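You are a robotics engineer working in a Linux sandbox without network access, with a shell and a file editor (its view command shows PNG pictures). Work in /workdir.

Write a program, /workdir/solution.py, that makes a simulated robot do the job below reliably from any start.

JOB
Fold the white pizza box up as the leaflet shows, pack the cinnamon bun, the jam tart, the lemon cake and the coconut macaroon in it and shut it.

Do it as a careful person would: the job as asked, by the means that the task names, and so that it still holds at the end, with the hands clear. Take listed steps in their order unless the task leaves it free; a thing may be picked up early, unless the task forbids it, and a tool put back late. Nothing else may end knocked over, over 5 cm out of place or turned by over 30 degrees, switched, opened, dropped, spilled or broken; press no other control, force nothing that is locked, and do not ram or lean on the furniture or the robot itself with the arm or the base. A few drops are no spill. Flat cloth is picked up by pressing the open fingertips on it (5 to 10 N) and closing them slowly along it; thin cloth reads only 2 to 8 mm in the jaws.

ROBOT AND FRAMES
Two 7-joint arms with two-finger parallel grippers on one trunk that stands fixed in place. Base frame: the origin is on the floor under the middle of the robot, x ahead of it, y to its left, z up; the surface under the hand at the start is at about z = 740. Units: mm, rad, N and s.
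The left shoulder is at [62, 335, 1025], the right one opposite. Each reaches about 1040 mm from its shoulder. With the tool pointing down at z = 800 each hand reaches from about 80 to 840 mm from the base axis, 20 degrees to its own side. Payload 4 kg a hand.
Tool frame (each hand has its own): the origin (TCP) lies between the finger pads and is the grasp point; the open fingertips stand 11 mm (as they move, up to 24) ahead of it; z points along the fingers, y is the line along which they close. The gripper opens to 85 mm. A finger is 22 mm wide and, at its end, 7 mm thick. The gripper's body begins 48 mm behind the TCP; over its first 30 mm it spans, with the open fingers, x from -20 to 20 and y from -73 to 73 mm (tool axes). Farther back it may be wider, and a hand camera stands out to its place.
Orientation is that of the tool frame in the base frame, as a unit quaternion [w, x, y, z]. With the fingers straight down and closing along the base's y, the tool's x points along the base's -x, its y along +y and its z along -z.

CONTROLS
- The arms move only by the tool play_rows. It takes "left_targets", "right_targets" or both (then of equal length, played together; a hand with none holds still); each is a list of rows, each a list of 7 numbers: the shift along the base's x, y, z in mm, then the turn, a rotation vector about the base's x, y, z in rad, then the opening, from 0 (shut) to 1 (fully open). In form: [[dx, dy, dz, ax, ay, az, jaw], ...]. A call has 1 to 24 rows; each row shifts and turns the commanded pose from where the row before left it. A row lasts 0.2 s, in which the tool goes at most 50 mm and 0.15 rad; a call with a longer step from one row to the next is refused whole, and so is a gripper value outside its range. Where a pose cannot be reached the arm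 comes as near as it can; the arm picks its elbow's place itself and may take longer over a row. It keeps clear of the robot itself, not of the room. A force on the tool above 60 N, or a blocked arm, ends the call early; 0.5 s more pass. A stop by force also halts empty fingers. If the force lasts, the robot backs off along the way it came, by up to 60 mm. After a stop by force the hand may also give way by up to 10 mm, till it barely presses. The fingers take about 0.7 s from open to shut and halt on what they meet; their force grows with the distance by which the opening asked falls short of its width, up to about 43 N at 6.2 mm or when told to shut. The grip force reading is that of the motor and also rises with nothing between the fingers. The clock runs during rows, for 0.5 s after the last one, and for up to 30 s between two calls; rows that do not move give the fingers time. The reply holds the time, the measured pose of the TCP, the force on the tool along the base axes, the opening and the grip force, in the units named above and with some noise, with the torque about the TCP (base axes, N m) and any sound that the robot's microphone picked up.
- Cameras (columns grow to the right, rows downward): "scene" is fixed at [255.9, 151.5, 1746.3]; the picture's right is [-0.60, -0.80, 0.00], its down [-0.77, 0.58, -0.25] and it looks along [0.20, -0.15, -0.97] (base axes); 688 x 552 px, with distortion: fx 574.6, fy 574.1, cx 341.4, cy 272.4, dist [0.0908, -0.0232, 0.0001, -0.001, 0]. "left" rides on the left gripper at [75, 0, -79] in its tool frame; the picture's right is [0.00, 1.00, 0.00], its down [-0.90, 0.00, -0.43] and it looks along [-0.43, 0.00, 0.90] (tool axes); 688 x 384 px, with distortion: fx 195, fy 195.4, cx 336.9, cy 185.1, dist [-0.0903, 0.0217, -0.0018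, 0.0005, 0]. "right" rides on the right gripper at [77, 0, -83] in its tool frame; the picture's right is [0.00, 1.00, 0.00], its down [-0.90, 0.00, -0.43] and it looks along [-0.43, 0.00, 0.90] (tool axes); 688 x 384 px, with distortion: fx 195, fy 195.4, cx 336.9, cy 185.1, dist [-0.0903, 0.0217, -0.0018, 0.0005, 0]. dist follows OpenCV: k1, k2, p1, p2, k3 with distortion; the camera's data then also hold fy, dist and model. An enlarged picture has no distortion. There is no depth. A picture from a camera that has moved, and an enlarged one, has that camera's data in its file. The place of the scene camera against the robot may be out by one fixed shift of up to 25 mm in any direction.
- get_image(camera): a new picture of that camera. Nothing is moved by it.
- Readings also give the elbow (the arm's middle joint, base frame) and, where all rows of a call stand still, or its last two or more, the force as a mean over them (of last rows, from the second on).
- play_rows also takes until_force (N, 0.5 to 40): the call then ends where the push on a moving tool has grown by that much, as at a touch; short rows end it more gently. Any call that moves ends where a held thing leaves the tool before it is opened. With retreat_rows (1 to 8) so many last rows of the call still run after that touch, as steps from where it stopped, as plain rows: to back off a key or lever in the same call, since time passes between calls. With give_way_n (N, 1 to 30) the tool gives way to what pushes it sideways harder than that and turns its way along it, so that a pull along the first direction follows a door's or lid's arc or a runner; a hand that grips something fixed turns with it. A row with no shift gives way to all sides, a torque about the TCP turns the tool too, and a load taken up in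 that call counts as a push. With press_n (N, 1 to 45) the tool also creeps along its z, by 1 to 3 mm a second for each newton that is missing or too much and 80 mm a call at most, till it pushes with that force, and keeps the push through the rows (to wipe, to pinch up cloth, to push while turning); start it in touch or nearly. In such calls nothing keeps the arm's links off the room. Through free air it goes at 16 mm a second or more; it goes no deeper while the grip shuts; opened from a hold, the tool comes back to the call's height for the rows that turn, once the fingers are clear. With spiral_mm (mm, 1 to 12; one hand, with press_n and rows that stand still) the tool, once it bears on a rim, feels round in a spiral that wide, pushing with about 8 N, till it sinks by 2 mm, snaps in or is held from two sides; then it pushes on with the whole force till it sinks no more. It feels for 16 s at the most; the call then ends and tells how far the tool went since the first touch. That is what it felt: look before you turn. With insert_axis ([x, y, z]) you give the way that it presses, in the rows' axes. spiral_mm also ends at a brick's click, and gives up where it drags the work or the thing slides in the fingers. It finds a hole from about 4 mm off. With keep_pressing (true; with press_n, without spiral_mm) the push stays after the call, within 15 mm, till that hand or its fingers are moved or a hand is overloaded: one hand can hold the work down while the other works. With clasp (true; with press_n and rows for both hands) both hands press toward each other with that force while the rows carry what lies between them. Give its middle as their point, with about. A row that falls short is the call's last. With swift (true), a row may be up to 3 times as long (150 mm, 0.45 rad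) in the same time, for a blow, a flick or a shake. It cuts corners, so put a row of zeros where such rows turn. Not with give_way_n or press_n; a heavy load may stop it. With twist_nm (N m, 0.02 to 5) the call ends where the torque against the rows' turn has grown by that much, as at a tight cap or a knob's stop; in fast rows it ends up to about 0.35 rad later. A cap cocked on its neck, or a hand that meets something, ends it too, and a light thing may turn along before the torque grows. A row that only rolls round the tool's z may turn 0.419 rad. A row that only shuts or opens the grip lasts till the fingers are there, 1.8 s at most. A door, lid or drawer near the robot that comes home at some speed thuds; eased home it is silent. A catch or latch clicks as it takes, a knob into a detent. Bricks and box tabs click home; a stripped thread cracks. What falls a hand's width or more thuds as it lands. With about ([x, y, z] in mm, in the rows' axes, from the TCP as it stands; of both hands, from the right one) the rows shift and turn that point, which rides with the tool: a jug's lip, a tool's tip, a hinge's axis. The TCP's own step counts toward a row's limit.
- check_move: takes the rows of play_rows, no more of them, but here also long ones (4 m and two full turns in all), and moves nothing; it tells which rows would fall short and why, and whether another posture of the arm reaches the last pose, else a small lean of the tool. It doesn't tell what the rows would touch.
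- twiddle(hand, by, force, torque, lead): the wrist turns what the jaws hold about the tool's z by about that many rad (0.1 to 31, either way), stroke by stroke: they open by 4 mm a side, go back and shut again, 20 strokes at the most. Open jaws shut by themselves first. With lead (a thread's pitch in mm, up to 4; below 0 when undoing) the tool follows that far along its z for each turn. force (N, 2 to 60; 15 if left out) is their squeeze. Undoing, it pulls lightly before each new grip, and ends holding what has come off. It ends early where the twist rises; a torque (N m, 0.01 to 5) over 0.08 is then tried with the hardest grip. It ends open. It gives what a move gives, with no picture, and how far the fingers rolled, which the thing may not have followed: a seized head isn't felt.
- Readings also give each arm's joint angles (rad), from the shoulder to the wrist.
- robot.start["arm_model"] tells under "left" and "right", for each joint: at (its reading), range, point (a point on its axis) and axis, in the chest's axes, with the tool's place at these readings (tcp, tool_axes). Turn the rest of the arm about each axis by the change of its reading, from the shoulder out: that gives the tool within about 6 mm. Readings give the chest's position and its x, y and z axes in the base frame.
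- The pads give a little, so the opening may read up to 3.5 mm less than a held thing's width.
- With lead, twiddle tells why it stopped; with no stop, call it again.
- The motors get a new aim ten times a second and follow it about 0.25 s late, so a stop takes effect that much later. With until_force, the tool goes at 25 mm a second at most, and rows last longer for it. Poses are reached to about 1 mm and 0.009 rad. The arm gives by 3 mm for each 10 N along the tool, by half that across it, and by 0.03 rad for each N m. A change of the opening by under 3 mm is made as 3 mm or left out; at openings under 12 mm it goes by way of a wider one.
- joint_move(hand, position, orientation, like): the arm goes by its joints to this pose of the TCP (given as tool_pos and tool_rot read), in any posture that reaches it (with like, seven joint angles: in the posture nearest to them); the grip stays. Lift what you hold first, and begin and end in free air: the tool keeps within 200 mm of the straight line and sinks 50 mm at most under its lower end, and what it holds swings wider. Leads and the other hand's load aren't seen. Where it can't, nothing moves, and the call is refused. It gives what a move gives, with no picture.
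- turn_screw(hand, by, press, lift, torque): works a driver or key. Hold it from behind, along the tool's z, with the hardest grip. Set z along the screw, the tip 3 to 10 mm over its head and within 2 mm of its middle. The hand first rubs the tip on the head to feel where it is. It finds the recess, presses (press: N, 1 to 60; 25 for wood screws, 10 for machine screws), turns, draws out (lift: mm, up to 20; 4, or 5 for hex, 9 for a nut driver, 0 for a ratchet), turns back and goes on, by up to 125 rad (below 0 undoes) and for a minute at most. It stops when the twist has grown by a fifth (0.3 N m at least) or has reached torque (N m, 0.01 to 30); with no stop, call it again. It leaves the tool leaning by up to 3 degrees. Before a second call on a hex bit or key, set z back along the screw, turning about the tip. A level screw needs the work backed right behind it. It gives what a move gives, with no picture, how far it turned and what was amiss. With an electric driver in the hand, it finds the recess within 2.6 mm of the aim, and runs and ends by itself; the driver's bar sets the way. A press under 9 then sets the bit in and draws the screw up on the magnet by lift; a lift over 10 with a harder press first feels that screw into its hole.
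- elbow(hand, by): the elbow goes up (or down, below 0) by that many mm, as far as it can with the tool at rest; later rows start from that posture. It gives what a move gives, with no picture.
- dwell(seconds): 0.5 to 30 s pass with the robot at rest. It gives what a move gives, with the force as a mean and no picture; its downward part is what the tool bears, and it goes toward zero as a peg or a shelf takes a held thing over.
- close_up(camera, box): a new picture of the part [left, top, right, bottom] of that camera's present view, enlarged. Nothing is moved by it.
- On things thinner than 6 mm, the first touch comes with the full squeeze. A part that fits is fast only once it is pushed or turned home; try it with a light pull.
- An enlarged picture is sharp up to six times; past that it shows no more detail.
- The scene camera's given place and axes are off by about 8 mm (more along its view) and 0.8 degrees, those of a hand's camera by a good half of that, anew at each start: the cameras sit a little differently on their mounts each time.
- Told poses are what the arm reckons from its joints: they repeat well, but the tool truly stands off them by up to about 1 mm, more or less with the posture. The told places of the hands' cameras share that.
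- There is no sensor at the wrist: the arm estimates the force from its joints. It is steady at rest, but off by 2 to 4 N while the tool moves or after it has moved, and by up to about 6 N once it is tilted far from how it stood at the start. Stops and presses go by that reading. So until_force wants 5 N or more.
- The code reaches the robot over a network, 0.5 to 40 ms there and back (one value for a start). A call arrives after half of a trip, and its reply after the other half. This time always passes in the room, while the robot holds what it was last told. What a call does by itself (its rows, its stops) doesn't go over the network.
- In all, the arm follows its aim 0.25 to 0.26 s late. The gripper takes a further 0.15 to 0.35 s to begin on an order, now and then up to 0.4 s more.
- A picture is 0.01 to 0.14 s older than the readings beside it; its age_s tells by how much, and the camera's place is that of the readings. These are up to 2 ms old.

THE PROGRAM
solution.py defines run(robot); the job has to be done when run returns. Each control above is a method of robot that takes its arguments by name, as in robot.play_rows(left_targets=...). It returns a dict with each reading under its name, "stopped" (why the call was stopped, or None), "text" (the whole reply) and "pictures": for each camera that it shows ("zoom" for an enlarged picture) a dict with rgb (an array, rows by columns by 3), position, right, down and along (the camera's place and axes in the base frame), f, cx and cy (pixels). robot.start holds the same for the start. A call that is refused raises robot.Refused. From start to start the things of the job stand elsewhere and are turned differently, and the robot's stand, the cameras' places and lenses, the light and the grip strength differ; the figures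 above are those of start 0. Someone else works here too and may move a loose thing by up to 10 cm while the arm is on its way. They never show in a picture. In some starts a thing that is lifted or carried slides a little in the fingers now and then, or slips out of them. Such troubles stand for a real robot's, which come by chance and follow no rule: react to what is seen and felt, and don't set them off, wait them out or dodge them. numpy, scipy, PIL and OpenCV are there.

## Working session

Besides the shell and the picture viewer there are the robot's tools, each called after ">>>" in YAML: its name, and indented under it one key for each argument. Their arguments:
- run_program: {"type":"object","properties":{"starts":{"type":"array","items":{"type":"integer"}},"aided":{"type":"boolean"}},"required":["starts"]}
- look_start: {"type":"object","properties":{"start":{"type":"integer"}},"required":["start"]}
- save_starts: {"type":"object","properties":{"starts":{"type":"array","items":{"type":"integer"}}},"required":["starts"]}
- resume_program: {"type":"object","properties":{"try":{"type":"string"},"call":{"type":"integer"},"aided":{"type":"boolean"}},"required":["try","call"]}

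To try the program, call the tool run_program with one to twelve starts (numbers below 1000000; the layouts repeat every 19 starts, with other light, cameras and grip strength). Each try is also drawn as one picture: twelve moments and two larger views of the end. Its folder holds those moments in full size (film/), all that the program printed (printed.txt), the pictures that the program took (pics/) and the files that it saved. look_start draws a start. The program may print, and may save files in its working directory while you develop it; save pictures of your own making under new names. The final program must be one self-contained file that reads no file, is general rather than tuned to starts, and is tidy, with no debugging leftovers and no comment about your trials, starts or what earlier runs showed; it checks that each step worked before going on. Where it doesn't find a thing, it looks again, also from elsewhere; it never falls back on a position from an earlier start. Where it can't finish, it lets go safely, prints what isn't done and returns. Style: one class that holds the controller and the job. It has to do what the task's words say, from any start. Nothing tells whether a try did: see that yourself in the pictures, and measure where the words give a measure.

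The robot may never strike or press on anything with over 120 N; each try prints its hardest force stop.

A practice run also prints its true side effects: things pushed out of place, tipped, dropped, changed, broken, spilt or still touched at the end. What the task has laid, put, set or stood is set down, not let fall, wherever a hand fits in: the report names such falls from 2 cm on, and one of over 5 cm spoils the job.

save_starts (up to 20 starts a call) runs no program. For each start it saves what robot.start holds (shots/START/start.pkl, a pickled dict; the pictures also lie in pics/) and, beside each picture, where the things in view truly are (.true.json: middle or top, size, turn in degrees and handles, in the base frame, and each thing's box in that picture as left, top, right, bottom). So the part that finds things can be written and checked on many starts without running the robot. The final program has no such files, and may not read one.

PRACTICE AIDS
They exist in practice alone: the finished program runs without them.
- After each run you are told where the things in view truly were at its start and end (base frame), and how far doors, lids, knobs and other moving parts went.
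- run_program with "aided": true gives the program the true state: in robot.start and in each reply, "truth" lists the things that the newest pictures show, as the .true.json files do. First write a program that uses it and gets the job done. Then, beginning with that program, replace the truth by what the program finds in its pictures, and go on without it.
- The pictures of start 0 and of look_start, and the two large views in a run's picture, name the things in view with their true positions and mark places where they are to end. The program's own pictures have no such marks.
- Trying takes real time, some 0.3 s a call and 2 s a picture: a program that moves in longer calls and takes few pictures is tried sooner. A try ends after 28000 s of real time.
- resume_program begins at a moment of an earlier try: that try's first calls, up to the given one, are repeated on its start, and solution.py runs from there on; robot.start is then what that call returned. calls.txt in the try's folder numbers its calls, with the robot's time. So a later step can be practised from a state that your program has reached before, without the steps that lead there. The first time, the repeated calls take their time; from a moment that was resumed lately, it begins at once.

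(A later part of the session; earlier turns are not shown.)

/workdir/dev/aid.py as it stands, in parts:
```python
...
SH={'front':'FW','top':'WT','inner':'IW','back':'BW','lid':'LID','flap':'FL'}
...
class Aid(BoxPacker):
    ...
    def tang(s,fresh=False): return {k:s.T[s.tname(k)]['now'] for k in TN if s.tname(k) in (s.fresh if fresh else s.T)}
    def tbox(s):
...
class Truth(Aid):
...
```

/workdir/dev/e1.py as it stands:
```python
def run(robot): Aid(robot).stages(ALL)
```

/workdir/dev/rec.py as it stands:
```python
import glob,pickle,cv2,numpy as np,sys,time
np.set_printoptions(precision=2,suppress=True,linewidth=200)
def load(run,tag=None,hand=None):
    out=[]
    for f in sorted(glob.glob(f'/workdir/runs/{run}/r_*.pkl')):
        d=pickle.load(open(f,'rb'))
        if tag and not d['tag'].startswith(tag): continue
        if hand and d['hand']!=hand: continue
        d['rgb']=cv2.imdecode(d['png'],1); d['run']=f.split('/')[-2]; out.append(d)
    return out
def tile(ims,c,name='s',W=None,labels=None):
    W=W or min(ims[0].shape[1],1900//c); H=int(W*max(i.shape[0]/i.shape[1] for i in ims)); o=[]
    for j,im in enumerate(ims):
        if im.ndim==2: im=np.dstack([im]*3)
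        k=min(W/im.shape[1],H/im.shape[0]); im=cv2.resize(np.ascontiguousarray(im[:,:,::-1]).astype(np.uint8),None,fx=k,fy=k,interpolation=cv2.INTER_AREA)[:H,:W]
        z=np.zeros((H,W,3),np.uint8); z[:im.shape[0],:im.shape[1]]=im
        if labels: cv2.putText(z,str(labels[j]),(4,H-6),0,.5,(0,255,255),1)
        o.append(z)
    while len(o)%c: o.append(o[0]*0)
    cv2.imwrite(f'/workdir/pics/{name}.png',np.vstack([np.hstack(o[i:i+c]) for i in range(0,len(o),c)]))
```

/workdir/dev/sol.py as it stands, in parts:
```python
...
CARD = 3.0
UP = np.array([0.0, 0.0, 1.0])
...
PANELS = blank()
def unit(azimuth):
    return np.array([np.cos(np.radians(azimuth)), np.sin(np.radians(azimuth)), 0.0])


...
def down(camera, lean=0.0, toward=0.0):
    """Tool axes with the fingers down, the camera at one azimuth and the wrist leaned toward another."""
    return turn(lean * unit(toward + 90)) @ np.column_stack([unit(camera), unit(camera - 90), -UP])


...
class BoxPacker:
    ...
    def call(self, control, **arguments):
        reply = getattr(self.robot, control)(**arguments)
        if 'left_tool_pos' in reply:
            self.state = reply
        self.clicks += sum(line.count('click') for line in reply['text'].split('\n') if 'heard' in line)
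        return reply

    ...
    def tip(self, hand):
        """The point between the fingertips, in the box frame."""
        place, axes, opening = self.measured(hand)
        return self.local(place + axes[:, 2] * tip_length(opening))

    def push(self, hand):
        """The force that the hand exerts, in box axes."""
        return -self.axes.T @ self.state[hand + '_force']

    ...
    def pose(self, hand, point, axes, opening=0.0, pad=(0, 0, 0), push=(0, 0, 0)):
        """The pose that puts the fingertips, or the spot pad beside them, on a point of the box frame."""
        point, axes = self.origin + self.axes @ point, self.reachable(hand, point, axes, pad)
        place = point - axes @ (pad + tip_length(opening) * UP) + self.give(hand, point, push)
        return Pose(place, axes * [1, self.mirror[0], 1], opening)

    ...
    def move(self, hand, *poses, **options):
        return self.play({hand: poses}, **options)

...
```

View /workdir/pics/ends092.png

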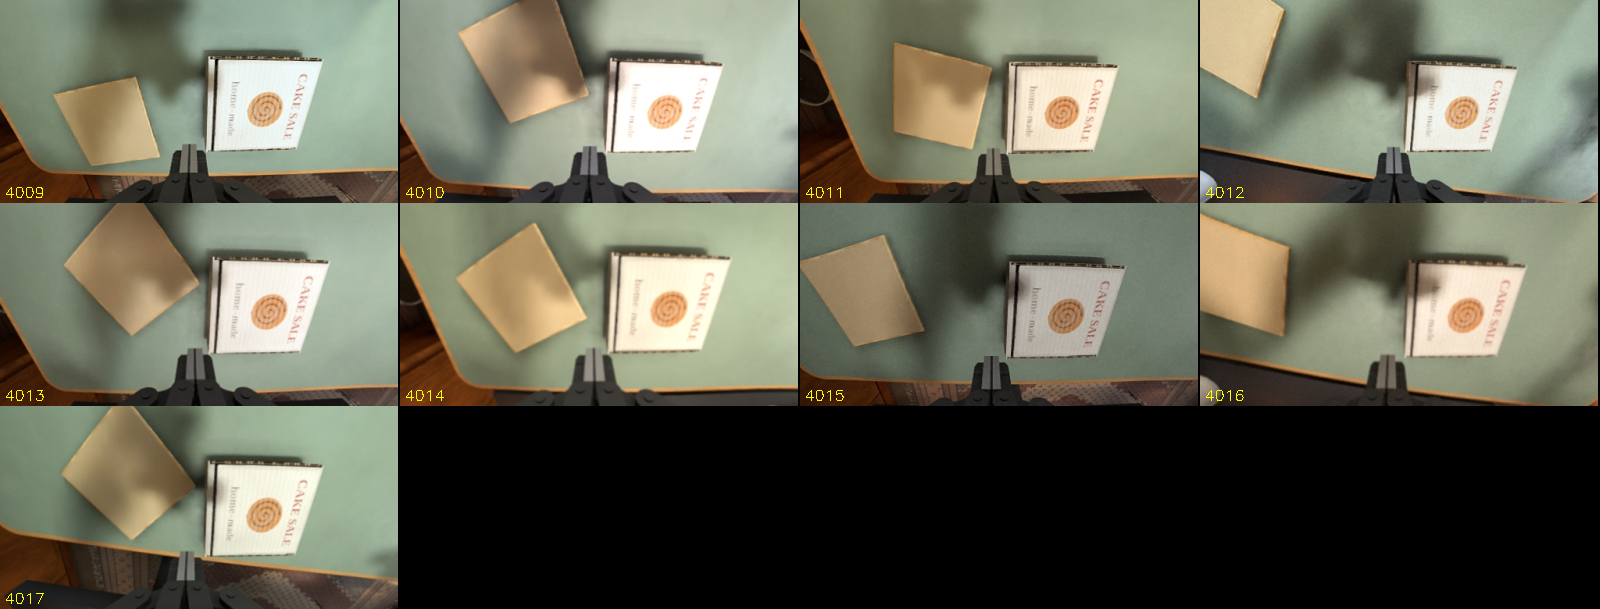

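View /workdir/runs/093_start4022/film.png

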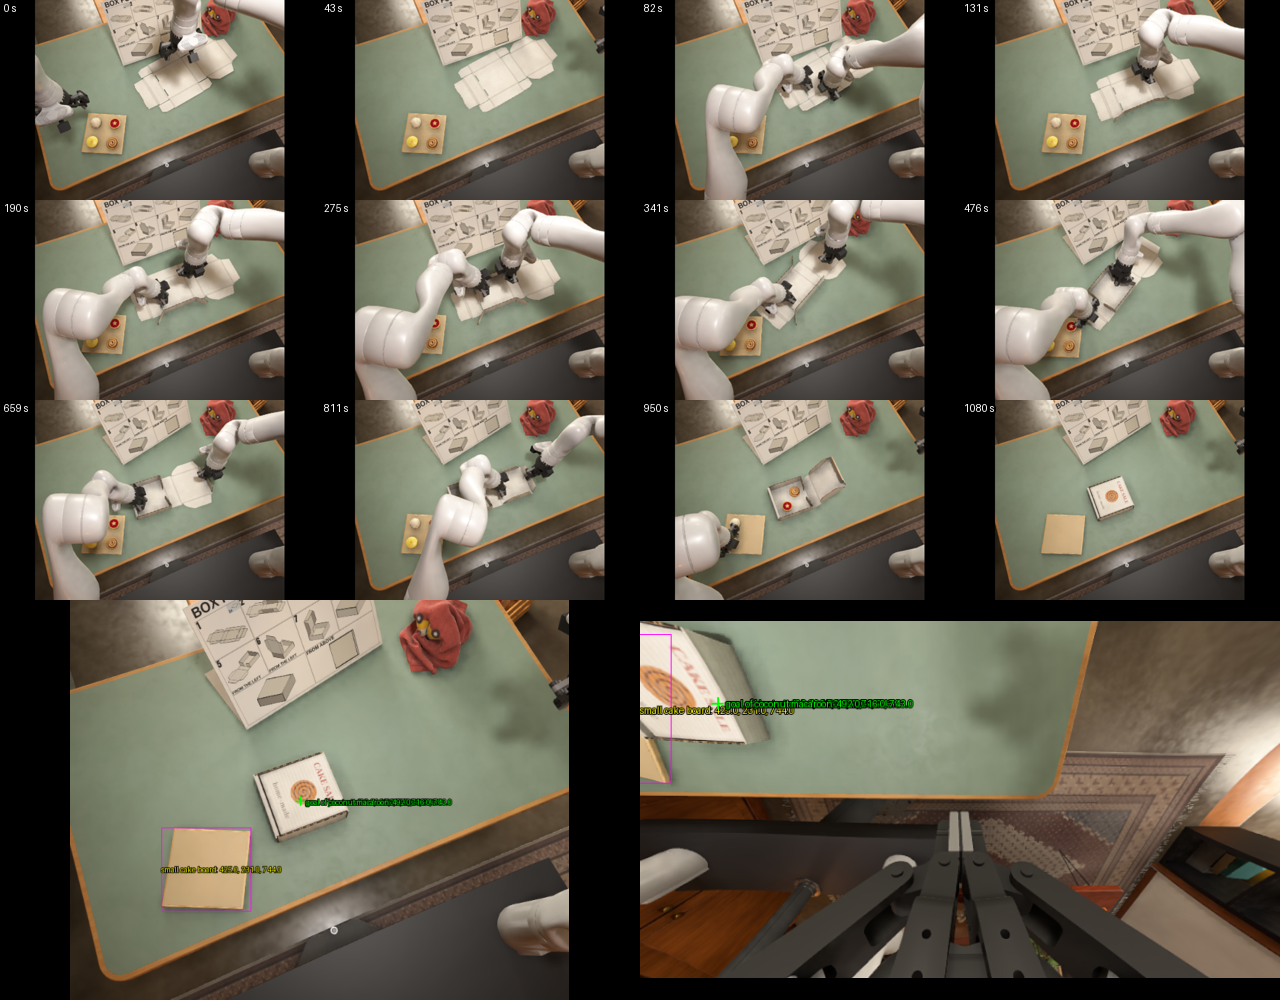

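View /workdir/pics/ends093.png

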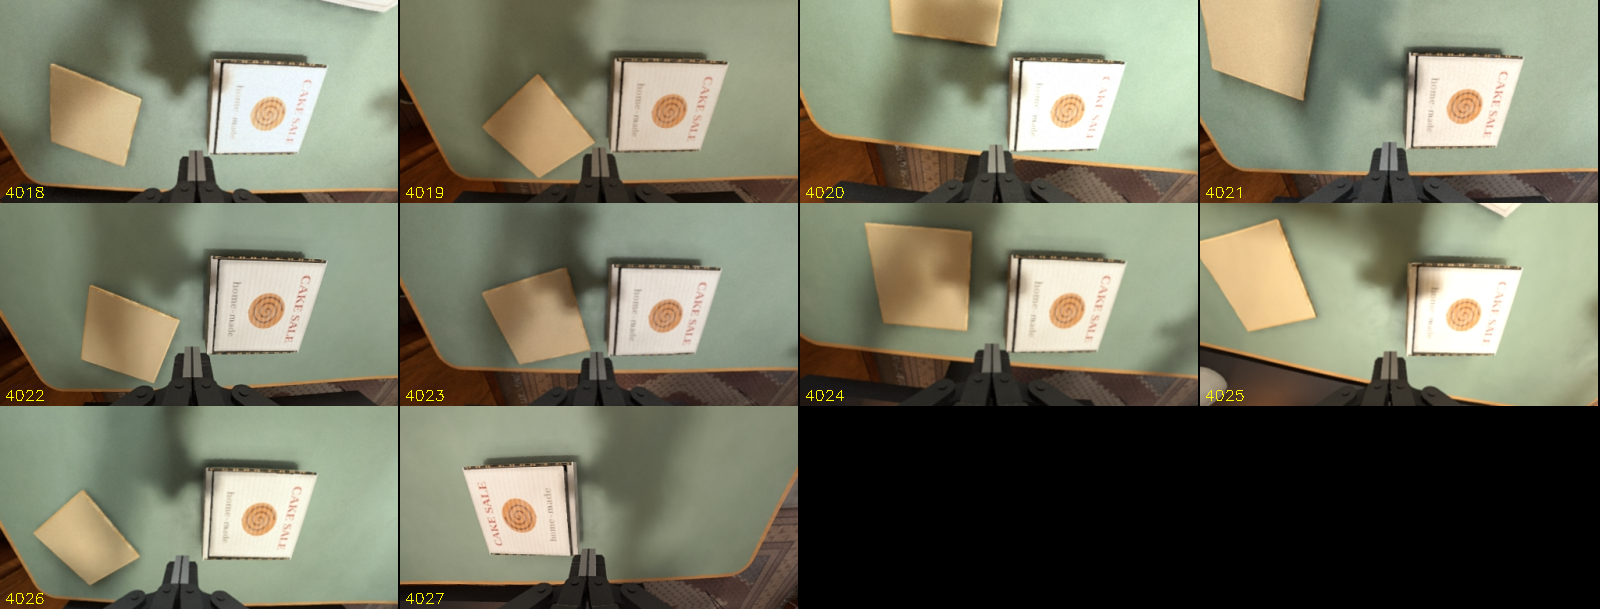

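View /workdir/runs/093_start4025/film.png

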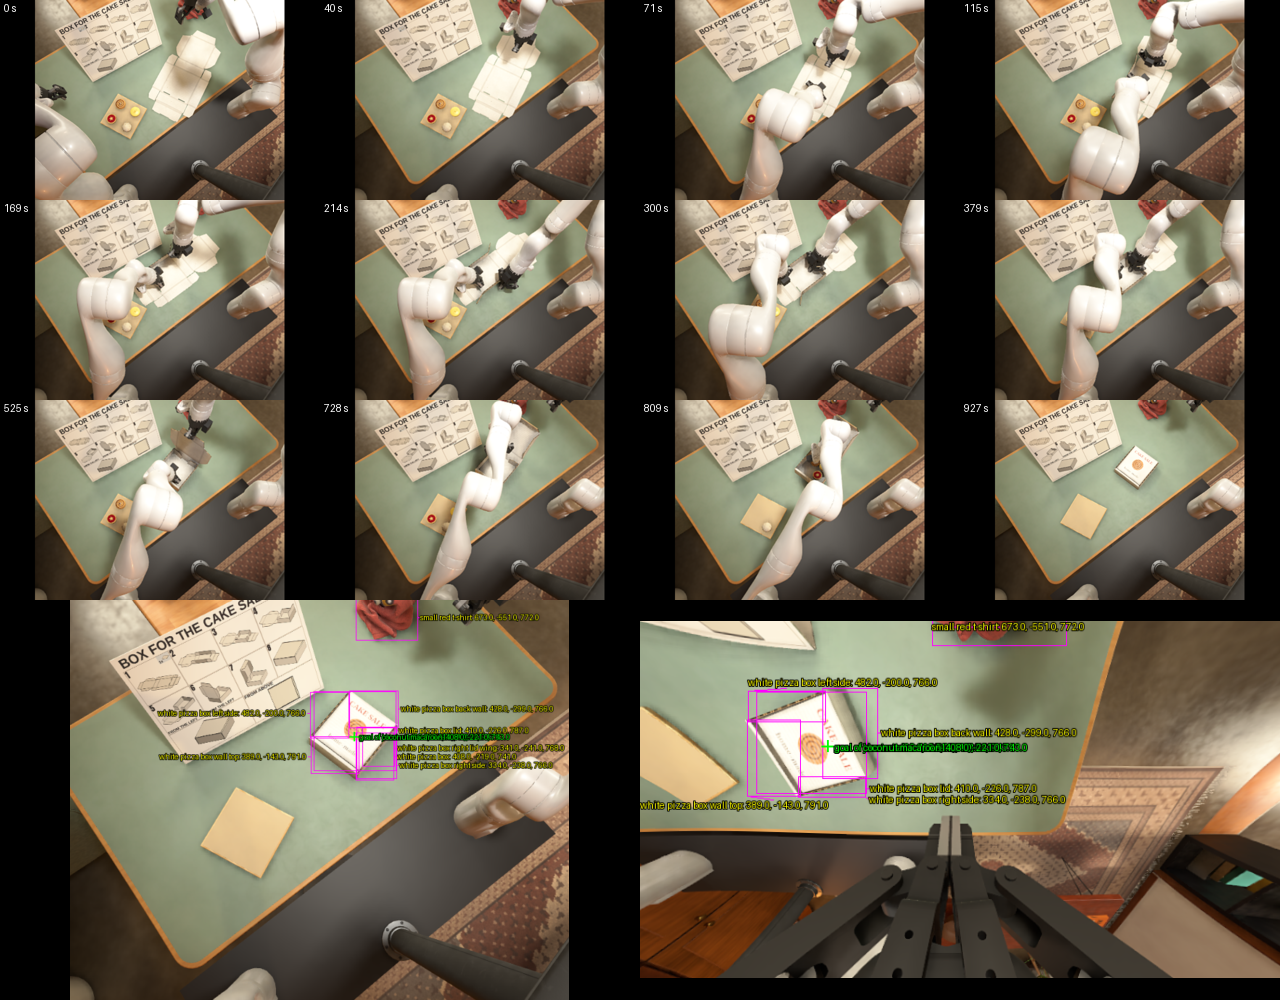

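```bash
cd /workdir && ls runs/093_start4022 && awk '$2>235 && $2<400' runs/093_start4022/calls.txt | tr '\n' ';' ; echo; cat dev/probe.py; cat dev/mk.sh; ls runs/093_start4022/pics | grep png | tr '\n' ' '; echo; python3 -c "print(4022%19, 2016%19)"
```

```text
calls.txt
film
film.png
pics
printed.txt
solution.py
139 235.9 s play_rows;140 241.4 s dwell;141 243.0 s play_rows;142 243.7 s play_rows;143 245.6 s play_rows;144 245.9 s get_image;145 246.2 s get_image;146 252.9 s play_rows;147 254.8 s play_rows;148 256.3 s play_rows;149 261.8 s dwell;150 263.4 s play_rows;151 264.1 s play_rows;152 265.9 s play_rows;153 266.2 s get_image;154 266.6 s get_image;155 274.9 s play_rows;156 278.0 s play_rows;157 278.9 s play_rows;158 279.2 s get_image;159 281.0 s play_rows;160 282.5 s play_rows;161 283.2 s play_rows;162 286.3 s play_rows;163 286.6 s get_image;164 287.0 s get_image;165 290.7 s play_rows;166 294.1 s play_rows;167 299.6 s dwell;168 302.1 s play_rows;169 304.0 s play_rows;170 307.2 s play_rows;171 308.1 s play_rows;172 308.4 s get_image;173 311.1 s play_rows;174 312.6 s play_rows;175 313.3 s play_rows;176 316.1 s play_rows;177 316.4 s get_image;178 316.8 s get_image;179 321.1 s play_rows;180 324.3 s play_rows;181 329.8 s dwell;182 332.4 s play_rows;183 335.1 s play_rows;184 338.2 s play_rows;185 339.2 s play_rows;186 339.5 s get_image;187 341.5 s play_rows;188 343.1 s play_rows;189 343.8 s play_rows;190 346.5 s play_rows;191 346.8 s get_image;192 347.2 s get_image;193 351.2 s play_rows;194 353.9 s play_rows;195 355.3 s play_rows;196 356.8 s play_rows;197 357.1 s get_image;198 357.4 s get_image;199 363.4 s play_rows;200 366.5 s play_rows;201 372.0 s dwell;202 374.6 s play_rows;203 375.7 s play_rows;204 376.0 s get_image;205 376.3 s get_image;206 379.4 s play_rows;207 379.7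 s get_image;208 380.1 s get_image;209 384.0 s play_rows;210 387.1 s play_rows;211 392.6 s dwell;212 395.3 s play_rows;213 396.4 s play_rows;214 396.7 s get_image;215 397.0 s get_image;
import numpy as np
def run(robot):
    r=robot.dwell(seconds=.5)
    for k in ('left_tool_pos','left_tool_rot','left_force','left_opening','left_finger_force','right_tool_pos','right_force'): print(k,r[k])
    T={}
    for c in ('scene','left','right'):
        for t in robot.get_image(camera=c).get('truth',[]): T[t['name']]=t
    b=T.get('white pizza box'); print(b and (b['centre'],b['yaw'],b['tilt']))
    print({k[16:]:t['now'] for k,t in T.items() if 'now' in t and k.startswith('white')})
#!/bin/bash
cd /workdir; cat src/p[0-6]*.py > dev/sol.py; cat dev/sol.py dev/aid.py dev/e1.py > solution.py; python3 dev/mock.py
000_left.png 000_right.png 000_scene.png 006_left.png 007_right.png 010_left.png 011_right.png 015_right.png 017_right.png 019_right.png 022_right.png 024_right.png 028_left.png 031_left.png 033_left.png 036_left.png 038_left.png 041_left.png 047_left.png 048_right.png 066_left.png 067_right.png 077_left.png 078_right.png 089_right.png 093_left.png 106_left.png 107_right.png 110_left.png 111_right.png 123_left.png 124_right.png 127_left.png 128_right.png 140_left.png 141_right.png 143_left.png 144_right.png 162_left.png 163_right.png 172_left.png 173_right.png 182_left.png 183_right.png 188_left.png 193_left.png 194_right.png 204_left.png 209_left.png 210_right.png 219_left.png 225_left.png 226_right.png 231_left.png 232_right.png 239_left.png 240_right.png 242_left.png 243_right.png 250_left.png 251_right.png 258_left.png 259_right.png 263_right.png 269_left.png 270_right.png 276_left.png 277_right.png 280_left.png 281_right.png 287_left.png 288_right.png 290_left.png 291_right.png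 307_left.png 308_right.png 321_left.png 322_right.png 331_left.png 332_right.png 360_left.png 368_left.png 370_left.png 375_left.png 376_right.png 391_left.png 392_right.png 397_left.png 410_left.png 417_left.png 418_right.png 420_left.png 421_right.png 436_left.png 437_right.png 445_left.png 446_right.png 448_left.png 449_right.png 461_left.png 462_right.png 464_left.png 465_right.png 476_left.png 477_right.png 479_left.png 480_right.png 495_left.png 496_right.png 504_left.png 505_right.png 507_left.png 508_right.png 514_left.png 523_left.png 524_right.png 531_left.png 532_right.png 537_left.png 538_zoom.png 540_left.png 541_zoom.png 543_left.png 544_zoom.png 555_left.png 562_left.png 563_zoom.png 565_left.png 566_zoom.png 568_left.png 569_zoom.png 571_left.png 572_zoom.png 583_left.png 589_left.png 590_zoom.png 592_left.png 593_zoom.png 595_left.png 596_zoom.png 598_left.png 599_zoom.png 611_left.png 617_left.png 618_zoom.png 620_left.png 621_zoom.png 623_left.png 624_zoom.png 626_left.png 627_zoom.png 638_left.png 645_left.png 646_zoom.png 649_left.png 666_left.png 
13 2
```

```bash
cd /workdir && python3 - <<'E'
import sys,glob,cv2
sys.path.insert(0,'dev')
from rec import tile
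d='runs/093_start4022'
calls=[l.split() for l in open(d+'/calls.txt')]
gi=[c for c in calls if c[3] in('get_image','close_up')]
fs=[f for f in sorted(glob.glob(d+'/pics/*.png')) if '/000_' not in f]
print(len(gi),len(fs))
ims=[];lb=[]
for c,f in zip(gi,fs):
    if 195<float(c[1])<350:
        ims.append(cv2.imread(f)[:,:,::-1]); lb.append(f'{c[0]} {c[1]}s '+f.split('/')[-1][:-4])
tile(ims,4,'s4022',W=460,labels=lb)
print(lb)
print(';'.join(' '.join(c[:2]+c[3:]) for c in calls if 120<float(c[1])<240))
E
```

```text
153 153
['115 203.8s 140_left', '116 204.2s 141_right', '118 208.4s 143_left', '119 208.7s 144_right', '135 228.0s 162_left', '136 228.4s 163_right', '144 245.9s 172_left', '145 246.2s 173_right', '153 266.2s 182_left', '154 266.6s 183_right', '158 279.2s 188_left', '163 286.6s 193_left', '164 287.0s 194_right', '172 308.4s 204_left', '177 316.4s 209_left', '178 316.8s 210_right', '186 339.5s 219_left', '191 346.8s 225_left', '192 347.2s 226_right']
65 120.5 play_rows;66 123.4 play_rows;67 125.1 play_rows;68 128.0 play_rows;69 129.6 play_rows;70 131.1 play_rows;71 131.4 get_image;72 134.8 play_rows;73 139.3 play_rows;74 139.6 get_image;75 141.9 play_rows;76 143.5 play_rows;77 144.2 play_rows;78 147.9 play_rows;79 149.8 play_rows;80 151.3 play_rows;81 156.8 dwell;82 158.4 play_rows;83 159.2 play_rows;84 161.0 play_rows;85 161.3 get_image;86 161.6 get_image;87 169.8 play_rows;88 170.2 get_image;89 170.5 get_image;90 174.7 play_rows;91 176.8 play_rows;92 177.5 play_rows;93 178.2 play_rows;94 179.2 play_rows;95 180.1 play_rows;96 181.0 play_rows;97 181.9 play_rows;98 183.0 play_rows;99 184.1 play_rows;100 184.4 get_image;101 184.7 get_image;102 189.5 play_rows;103 189.8 get_image;104 190.2 get_image;105 194.3 play_rows;106 196.4 play_rows;107 197.1 play_rows;108 197.8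 play_rows;109 198.8 play_rows;110 199.7 play_rows;111 200.6 play_rows;112 201.5 play_rows;113 202.4 play_rows;114 203.5 play_rows;115 203.8 get_image;116 204.2 get_image;117 208.1 play_rows;118 208.4 get_image;119 208.7 get_image;120 212.8 play_rows;121 215.0 play_rows;122 215.7 play_rows;123 216.4 play_rows;124 217.3 play_rows;125 218.3 play_rows;126 219.2 play_rows;127 220.1 play_rows;128 221.0 play_rows;129 221.9 play_rows;130 223.0 play_rows;131 224.2 play_rows;132 225.3 play_rows;133 226.4 play_rows;134 227.7 play_rows;135 228.0 get_image;136 228.4 get_image;137 231.2 play_rows;138 234.4 play_rows;139 235.9 play_rows
```

View /workdir/pics/s4022.png

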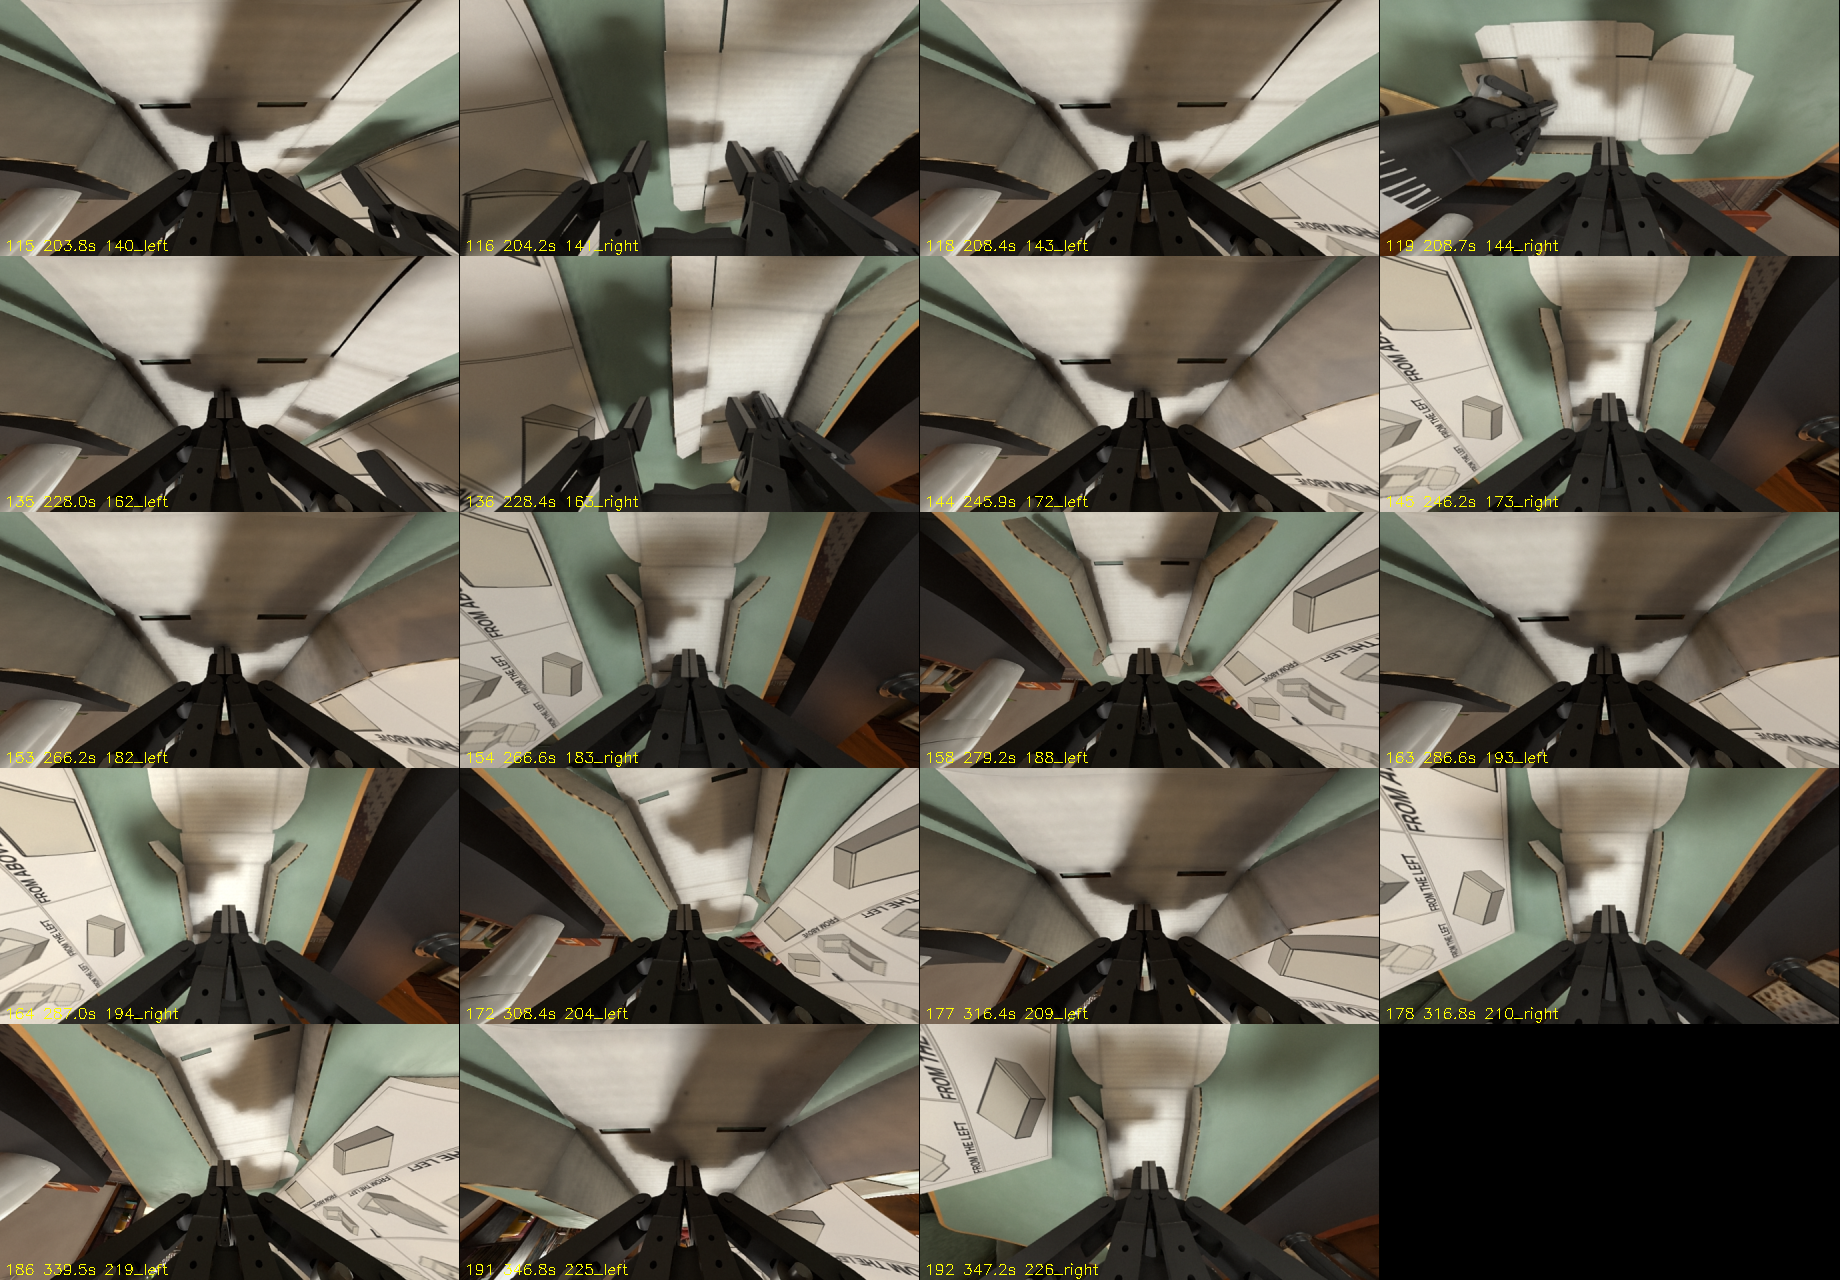

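```bash
cd /workdir && cat dev/aid.py; echo ------; cat dev/e1.py; echo ------; cat dev/r2.py; echo -----; cat dev/r1.py; echo ----; cat dev/ed.py; grep -n "def turn_ear" -A22 src/p5_fold.py; grep -n "def fold_ears" -A18 src/p6_job.py
```

```text
# ================= dev aid
import pickle, time, traceback
np.set_printoptions(precision=1,suppress=True,linewidth=200)
TN={'front':'front wall','top':'wall top','inner':'inner wall','back':'back wall','lid':'lid','flap':'lid flap'}
SH={'front':'FW','top':'WT','inner':'IW','back':'BW','lid':'LID','flap':'FL'}
for sd,w in((1,'right'),(-1,'left')):
    for k,n,h in(('side','side','S'),('front ear','front ear','FE'),('back ear','back ear','BE'),('wing','lid wing','W')):
        TN[k,sd]=w+' '+n; SH[k,sd]='nf'[sd<0]+h
def wrapped(a): return (a+180)%360-180
class Aid(BoxPacker):
    def __init__(s,robot):
        s.n=0; s.T={}; s.f=open('log.txt','w'); s.t0=time.time(); s.pre={}; s.k=0
        if 'left_tool_pos' not in robot.start: robot.start.update(robot.dwell(seconds=.5))
        super().__init__(robot); s.note(robot.start)
    def note(s,r):
        if not(s.n and r.get('pictures') and s.pictured): s.fresh=set()
        s.pictured=bool(r.get('pictures'))
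        for t in r.get('truth',[]): s.T[t['name']]=t; s.fresh.add(t['name'])
    def call(s,name,**k):
        s.n+=1
        try: r=super().call(name,**k)
        except Exception as e: s.say('   !! refused',name,str(e)[:200]); raise
        s.note(r)
        ex=[l for l in r['text'].split('\n') if not l.startswith(('left_','right_','chest','time_s','stops so far')) and 'of its own' not in l and 'joints allow' not in l and l!='taken']
        if ex: s.say('   !',s.n,name,[f.name for f in traceback.extract_stack()[-6:-1] if f.name not in('play','move','wrap')],str(ex)[:260])
        return r
    def say(s,*a): print(*a,file=s.f,flush=True)
    def tname(s,k): return 'white pizza box '+TN[k if s.fore=='left' or isinstance(k,str) else (k[0],-k[1])]
    def tang(s,fresh=False): return {k:s.T[s.tname(k)]['now'] for k in TN if s.tname(k) in (s.fresh if fresh else s.T)}
    def tbox(s):
        b=s.T['white pizza box']; A={**s.angles,**s.tang()}; F=folded(A); m=1 if s.fore=='left' else -1
        P=[(0,0)];Q=[b['centre'][:2]]
        for k in s.tang(True):
            R,t=F[k]; pn=PANELS[k]
            if k in('front','back',('side',1),('side',-1),'lid','flap','top','inner') and (pn.parent=='floor' or pn.parent in s.tang(True)):
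                P.append((R@[*pn.hinge,1.5]+t)[:2]*[m,1]); Q.append(s.T[s.tname(k)]['pivot'][:2])
        P=np.array(P)@[1,1j];Q=np.array(Q)@[1,1j]
        z=((Q-Q.mean())*np.conj(P-P.mean())).sum()+3300*np.exp(1j*np.radians(b['yaw'])); z/=abs(z); c=Q.mean()-z*P.mean()
        return np.array([c.real,c.imag,np.degrees(np.angle(z))%360])
    def log(s,m,hs=None):
        o=f"{s.n} {m} "
        for h in (SHOULDER if hs is None else hs):
            o+=f"{h[0]}{s.tip(h)} P{s.push(h).round().astype(int)}"+(f" w{s.state[h+'_opening']:.1f}/{s.state[h+'_finger_force']:.1f} " if s.state[h+'_opening']>.2 else ' ')
        if 'white pizza box' in s.T:
            b=s.tbox(); A=s.tang(True); d=s.axes.T@[*(b-s.box)[:2],0]; tl=s.T['white pizza box']['tilt']
            o+=f"box({d[0]:.1f},{d[1]:.1f},{wrapped(b[2]-s.box[2]):.1f}{f' tilt{tl}' if tl else ''}) "
            ch={k:v for k,v in A.items() if abs(v-s.pre.get(k,0))>1.4}; s.pre.update(ch)
            o+=' '.join(f'{SH[k]}{v:.0f}' for k,v in ch.items())
        s.say(o)
    def view_of(s,hand,pic,tools):
        s.k+=1; tag='/'.join(f.name for f in traceback.extract_stack()[-8:-2] if f.name not in('run','stages','<listcomp>','<module>','wrap'))
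        d={k:v for k,v in pic.items() if k!='rgb'}; d['png']=cv2.imencode('.png',pic['rgb'])[1]
        d.update(hand=hand,tag=tag,n=s.n,fore=s.fore,tools={h:tuple(v) for h,v in tools.items()},box=None if s.box is None else s.box.copy(),angles=dict(s.angles),mount={h:v.copy() for h,v in s.mount.items()})
        if 'white pizza box' in s.T: d.update(tbox=s.tbox(),tang=s.tang(),fresh=list(s.tang(True)),T={k:v for k,v in s.T.items() if not k.startswith('white pizza box ')})
        d['self']=s.snapshot(('room',))
        pickle.dump(d,open(f'r_{s.n:03d}_{hand[0]}.pkl','wb'))
        return dict(super().view_of(hand,pic,tools),n=s.n)
    def settle(s,views,creases=(),states=()):
        t=time.process_time(); b0=s.box; pickle.dump(([v['n'] for v in views],creases,states),open(f'q_{s.n:03d}.pkl','wb'))
        ok=super().settle(views,creases,states); who=[f.name for f in traceback.extract_stack()[-5:-1] if f.name not in('look','inspect')][-1]
        o=f"{s.n} see {who} {'' if ok else 'NOT-OK '}{s.share(views):.2f} mv{np.linalg.norm((s.box-b0)[:2]):.0f} "+' '.join(f'{SH[k]}={s.angles[k]:.0f}' for k in creases)
        if 'white pizza box' in s.T:
            b=s.tbox(); d=s.axes.T@[*(s.box-b)[:2],0]; dy=wrapped(s.box[2]-b[2]); A=s.tang(True)
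            if 'top' in A and 'inner' in A: a_,b_=('top','inner') if 'top' in creases else ('inner','top'); A[a_]+=A[b_]-s.angles[b_]; A[b_]=s.angles[b_]
            o+=f" err({d[0]:.1f},{d[1]:.1f},{dy:.1f}) "+' '.join(f'{SH[k]}{s.angles[k]-v:+.0f}' for k,v in A.items() if abs(s.angles[k]-v)>(1.5 if k in creases else 4))
            bad=np.linalg.norm(d)>4 or abs(dy)>1.5 or any(abs(s.angles[k]-A[k])>7 for k in creases if k in A) or not ok
            if bad: o+=' BAD'
            if bad and s.cheat and 'white pizza box' in s.fresh:
                s.box=s.box+(b-s.box)*[1,1,0]-[0,0,dy]; s.angles=dict(s.angles); s.angles.update(A); ok=True
        s.say(o); return ok
    cheat=False
    def seen(s,p,place,score,how):
        s.say(f"{s.n} {how} {p.name} {score:.2f} {s.local(place)[:2]}"+(f" err{s.axes.T[:2]@(place-s.T[p.name]['centre'])}" if p.name in s.fresh else ''))
    def snapshot(s,skip=()):
        d={k:v for k,v in s.__dict__.items() if k not in('robot','f','state','t0')+skip}
        d['aim']={h:tuple(a) for h,a in s.aim.items()}; d['pastries']={p.name:v for p,v in s.pastries.items()}; return d
    def adopt(s,d):
        s.__dict__.update(d); s.aim={h:Pose(*v) for h,v in s.aim.items()}; s.pastries={p:s.pastries[p.name] for p in PASTRIES if p.name in s.pastries}
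    def restore(s,run,n):
        import glob
        s.adopt(pickle.load(open(sorted(f for f in glob.glob(f'/workdir/runs/{run}/s_*.pkl') if 'survey' not in f)[0],'rb')))
        s.adopt(pickle.load(open(glob.glob(f'/workdir/runs/{run}/r_{n:03d}_*.pkl')[0],'rb'))['self'])
    def stages(s,names,res=None):
        import glob
        if s.state['time_s']>0.01 and res:
            s.adopt(pickle.load(open(glob.glob(f'/workdir/runs/{res}/s_{names[0]}.pkl')[0],'rb')))
        try:
            for n in names:
                pickle.dump(s.snapshot(),open(f's_{n}.pkl','wb'))
                s.say(f'== {n} call {s.n} t {s.state["time_s"]}'); getattr(s,n)()
        except Exception as e:
            s.say('FAILED',repr(e) if isinstance(e,JobFailed) else traceback.format_exc())
        s.say('real',round(time.time()-s.t0),'sim',s.state['time_s'])
class Truth(Aid):
    cheat=True
ALL=['survey','fold_sides','fold_ears','fold_front','fold_back','fold_lid','pack_all','shut']
------
def run(robot): Aid(robot).stages(ALL)
------
from common import *
z=pickle.load(open('/workdir/runs/004_start13/z.pkl','rb'))
def v(n,xr,yr,s):
    r=z['r'+n.rstrip('w')];R=Rot.from_quat(np.array(r['right_tool_rot'])[[1,2,3,0]]).as_matrix()
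    im=rect(z[n],r['right_tool_pos'],R[:,1] if n[0]=='x' else R[:,0],R[:,2],xr,yr,s)
    im=(255*(im/255.)**.5).astype(np.uint8)
    print(n,r['right_opening'])
    return grid(im,xr,yr,s,10 if s>2.5 else 20)
a=np.hstack([v(n,(-90,90),(-100,40),3) for n in('x1','x0.55','x0')])
b=np.hstack([v('y0',(-90,90),(-130,50),3),v('y0w',(-130,140),(-230,40),2),v('x0w',(-135,135),(-230,40),2)])
cv2.imwrite('/workdir/pics/g.png',np.vstack([a,b])[:,:,::-1])
-----
from common import *
a=np.radians(-146.2);ex=np.array([np.cos(a),np.sin(a),0]);ey=np.array([-np.sin(a),np.cos(a),0])
ims=[]
for i in (1,2,3):
    p=loadpic(f'/workdir/runs/003_start7/pics/00{i}_zoom.png')
    ims.append(rect(p,[369,-206,743],ey,ex,(-210,340),(-145,145),3))
im=ims[0].copy(); im[:,int(190*3):]=ims[1][:,int(190*3):]; im[:,int(370*3):]=ims[2][:,int(370*3):]
cv2.imwrite('/workdir/pics/rect.png',grid(im,(-210,340),(-145,145),3)[:,:,::-1])
m=((im[...,0].astype(int)-im[...,1]>-3)&(im[...,0]>0.75*np.median(im[300:500,600:800,0]))).astype(np.uint8)
cs,_=cv2.findContours(m,cv2.RETR_CCOMP,cv2.CHAIN_APPROX_NONE)
for c in cs:
    if cv2.contourArea(c)>300: print((cv2.approxPolyDP(c,2.2,True)[:,0]/3+[-210,-145])[:,::-1].round(1).tolist())
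----
def sub(f,*pairs):
    f='/workdir/'+f; s=open(f).read()
    for a,b in pairs:
        assert s.count(a)==1,(f,a,s.count(a)); s=s.replace(a,b)
    open(f,'w').write(s)
def between(f,a,b,new):
    f='/workdir/'+f; s=open(f).read(); i=s.index(a); j=s.index(b,i) if b else len(s); open(f,'w').write(s[:i]+new+s[j:])
107:    def turn_ear(self, hand, name, top):
108-        """Sweeps a shut hand round an ear's upright hinge till the ear is turned in by top."""
109-        panel = PANELS[name]
110-        side, end = name[1], unit(panel.way)[1]
111-        hinge = np.array([side * 77, panel.hinge[1], 8])
112-        axes = down(panel.way)
113-
114-        def at(angle, rise=0):
115-            c, s, _ = unit(angle)
116-            along, behind = np.array([-side * s, end * c, 0]), np.array([side * c, end * s, 0])
117-            finger = max(11 * abs(s) + 5.5 * abs(c), 7 * abs(s) + 22 * abs(c))
118-            return self.pose(hand, hinge + 40 * along + (CARD / 2 + finger) * behind + rise * UP, axes)
119-
120-        start = self.angles[name] - 22
121-        behind_ear = self.move(hand, self.risen(hand, 75), at(start, 70), at(start, 10))
122-        if behind_ear and self.move(hand, *map(at, np.linspace(start, top, 13)), step=20):
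123-            self.log('ear')
124-            self.wait(5)
125-            self.move(hand, *map(at, np.linspace(top, 75, 7)), at(75, 70), step=25)
126-
127-    def end_pose(self, hand, name, chain, lean, opening=0.0):
128-        """The grip on the panel at one end of the blank, with the wall that carries it raised by chain."""
129-        panel = PANELS[name]
65:    def fold_ears(self):
66-        for kind, hand, holder, end, least, top in (('back ear', self.aft, self.fore, 1, 87, 171),
67-                                                    ('front ear', self.fore, self.aft, -1, 78, 157)):
68-            for name in ((kind, 1), (kind, -1)):
69-                for attempt in range(5):
70-                    self.hold(holder, -30 * end)
71-                    self.inspect(hand, 70 * end, 90 * end, name, ('side', name[1]))
72-                    if self.angles[name] >= least - attempt:
73-                        break
74-                    self.turn_ear(hand, name, top + 4 * attempt)
75-                    self.angles[name] = least + 5
76-                else:
77-                    raise JobFailed(f'a {kind} does not stay turned in')
78-
79-    def square_sides(self):
80-        """Pinches upright each side that leans out, so that the front wall bears on the sides' ends."""
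81-        for side in (1, -1, 1, -1):
82-            if self.angles['side', side] < 88:
83-                self.straddle(self.fore, (side * 76.5, -25), down(FRONT, 20, FRONT))
```

```bash
cd /workdir && cat > dev/e3.py <<'E'
def run(robot):
    s=Truth(robot); s.fore,s.aft='left','right'; s.box=np.zeros(3)
    def truth(tag):
        for c in('scene','right','left'): s.call('get_image',camera=c)
        b=s.T['white pizza box']
        print(tag,b['centre'],b['yaw'],b['tilt'],{SH[k]:v for k,v in s.tang(True).items() if k in('back','lid',('side',1),('side',-1),('back ear',1),('back ear',-1))},'tip',s.tip('right'),'P',s.push('right'),'hold',s.tip('left'),s.push('left'))
    truth('a'); s.box=s.tbox(); s.angles.update(s.tang()); truth('b')
    print(s.T['white pizza box right back ear']); print(s.T['white pizza box back wall'])
    hand,name='right',('back ear',1); panel=PANELS[name]; side,end=1,1
    hinge=np.array([77,panel.hinge[1],8]); axes=down(panel.way)
    def at(angle,rise=0):
        c,sn,_=unit(angle)
        along,behind=np.array([-side*sn,end*c,0]),np.array([side*c,end*sn,0])
        finger=max(11*abs(sn)+5.5*abs(c),7*abs(sn)+22*abs(c))
        return s.pose(hand,hinge+40*along+(CARD/2+finger)*behind+rise*UP,axes)
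    for a in(-65,-45,-25,-10,0,10,20,30,45):
        s.move(hand,at(a),step=20); truth(a)
        if a in(10,30): s.call('close_up',camera='right',box=[220,110,420,270])
E
cat src/p[0-6]*.py > dev/sol.py; cat dev/sol.py dev/aid.py dev/e3.py > solution.py
```

```text
(no output)
```

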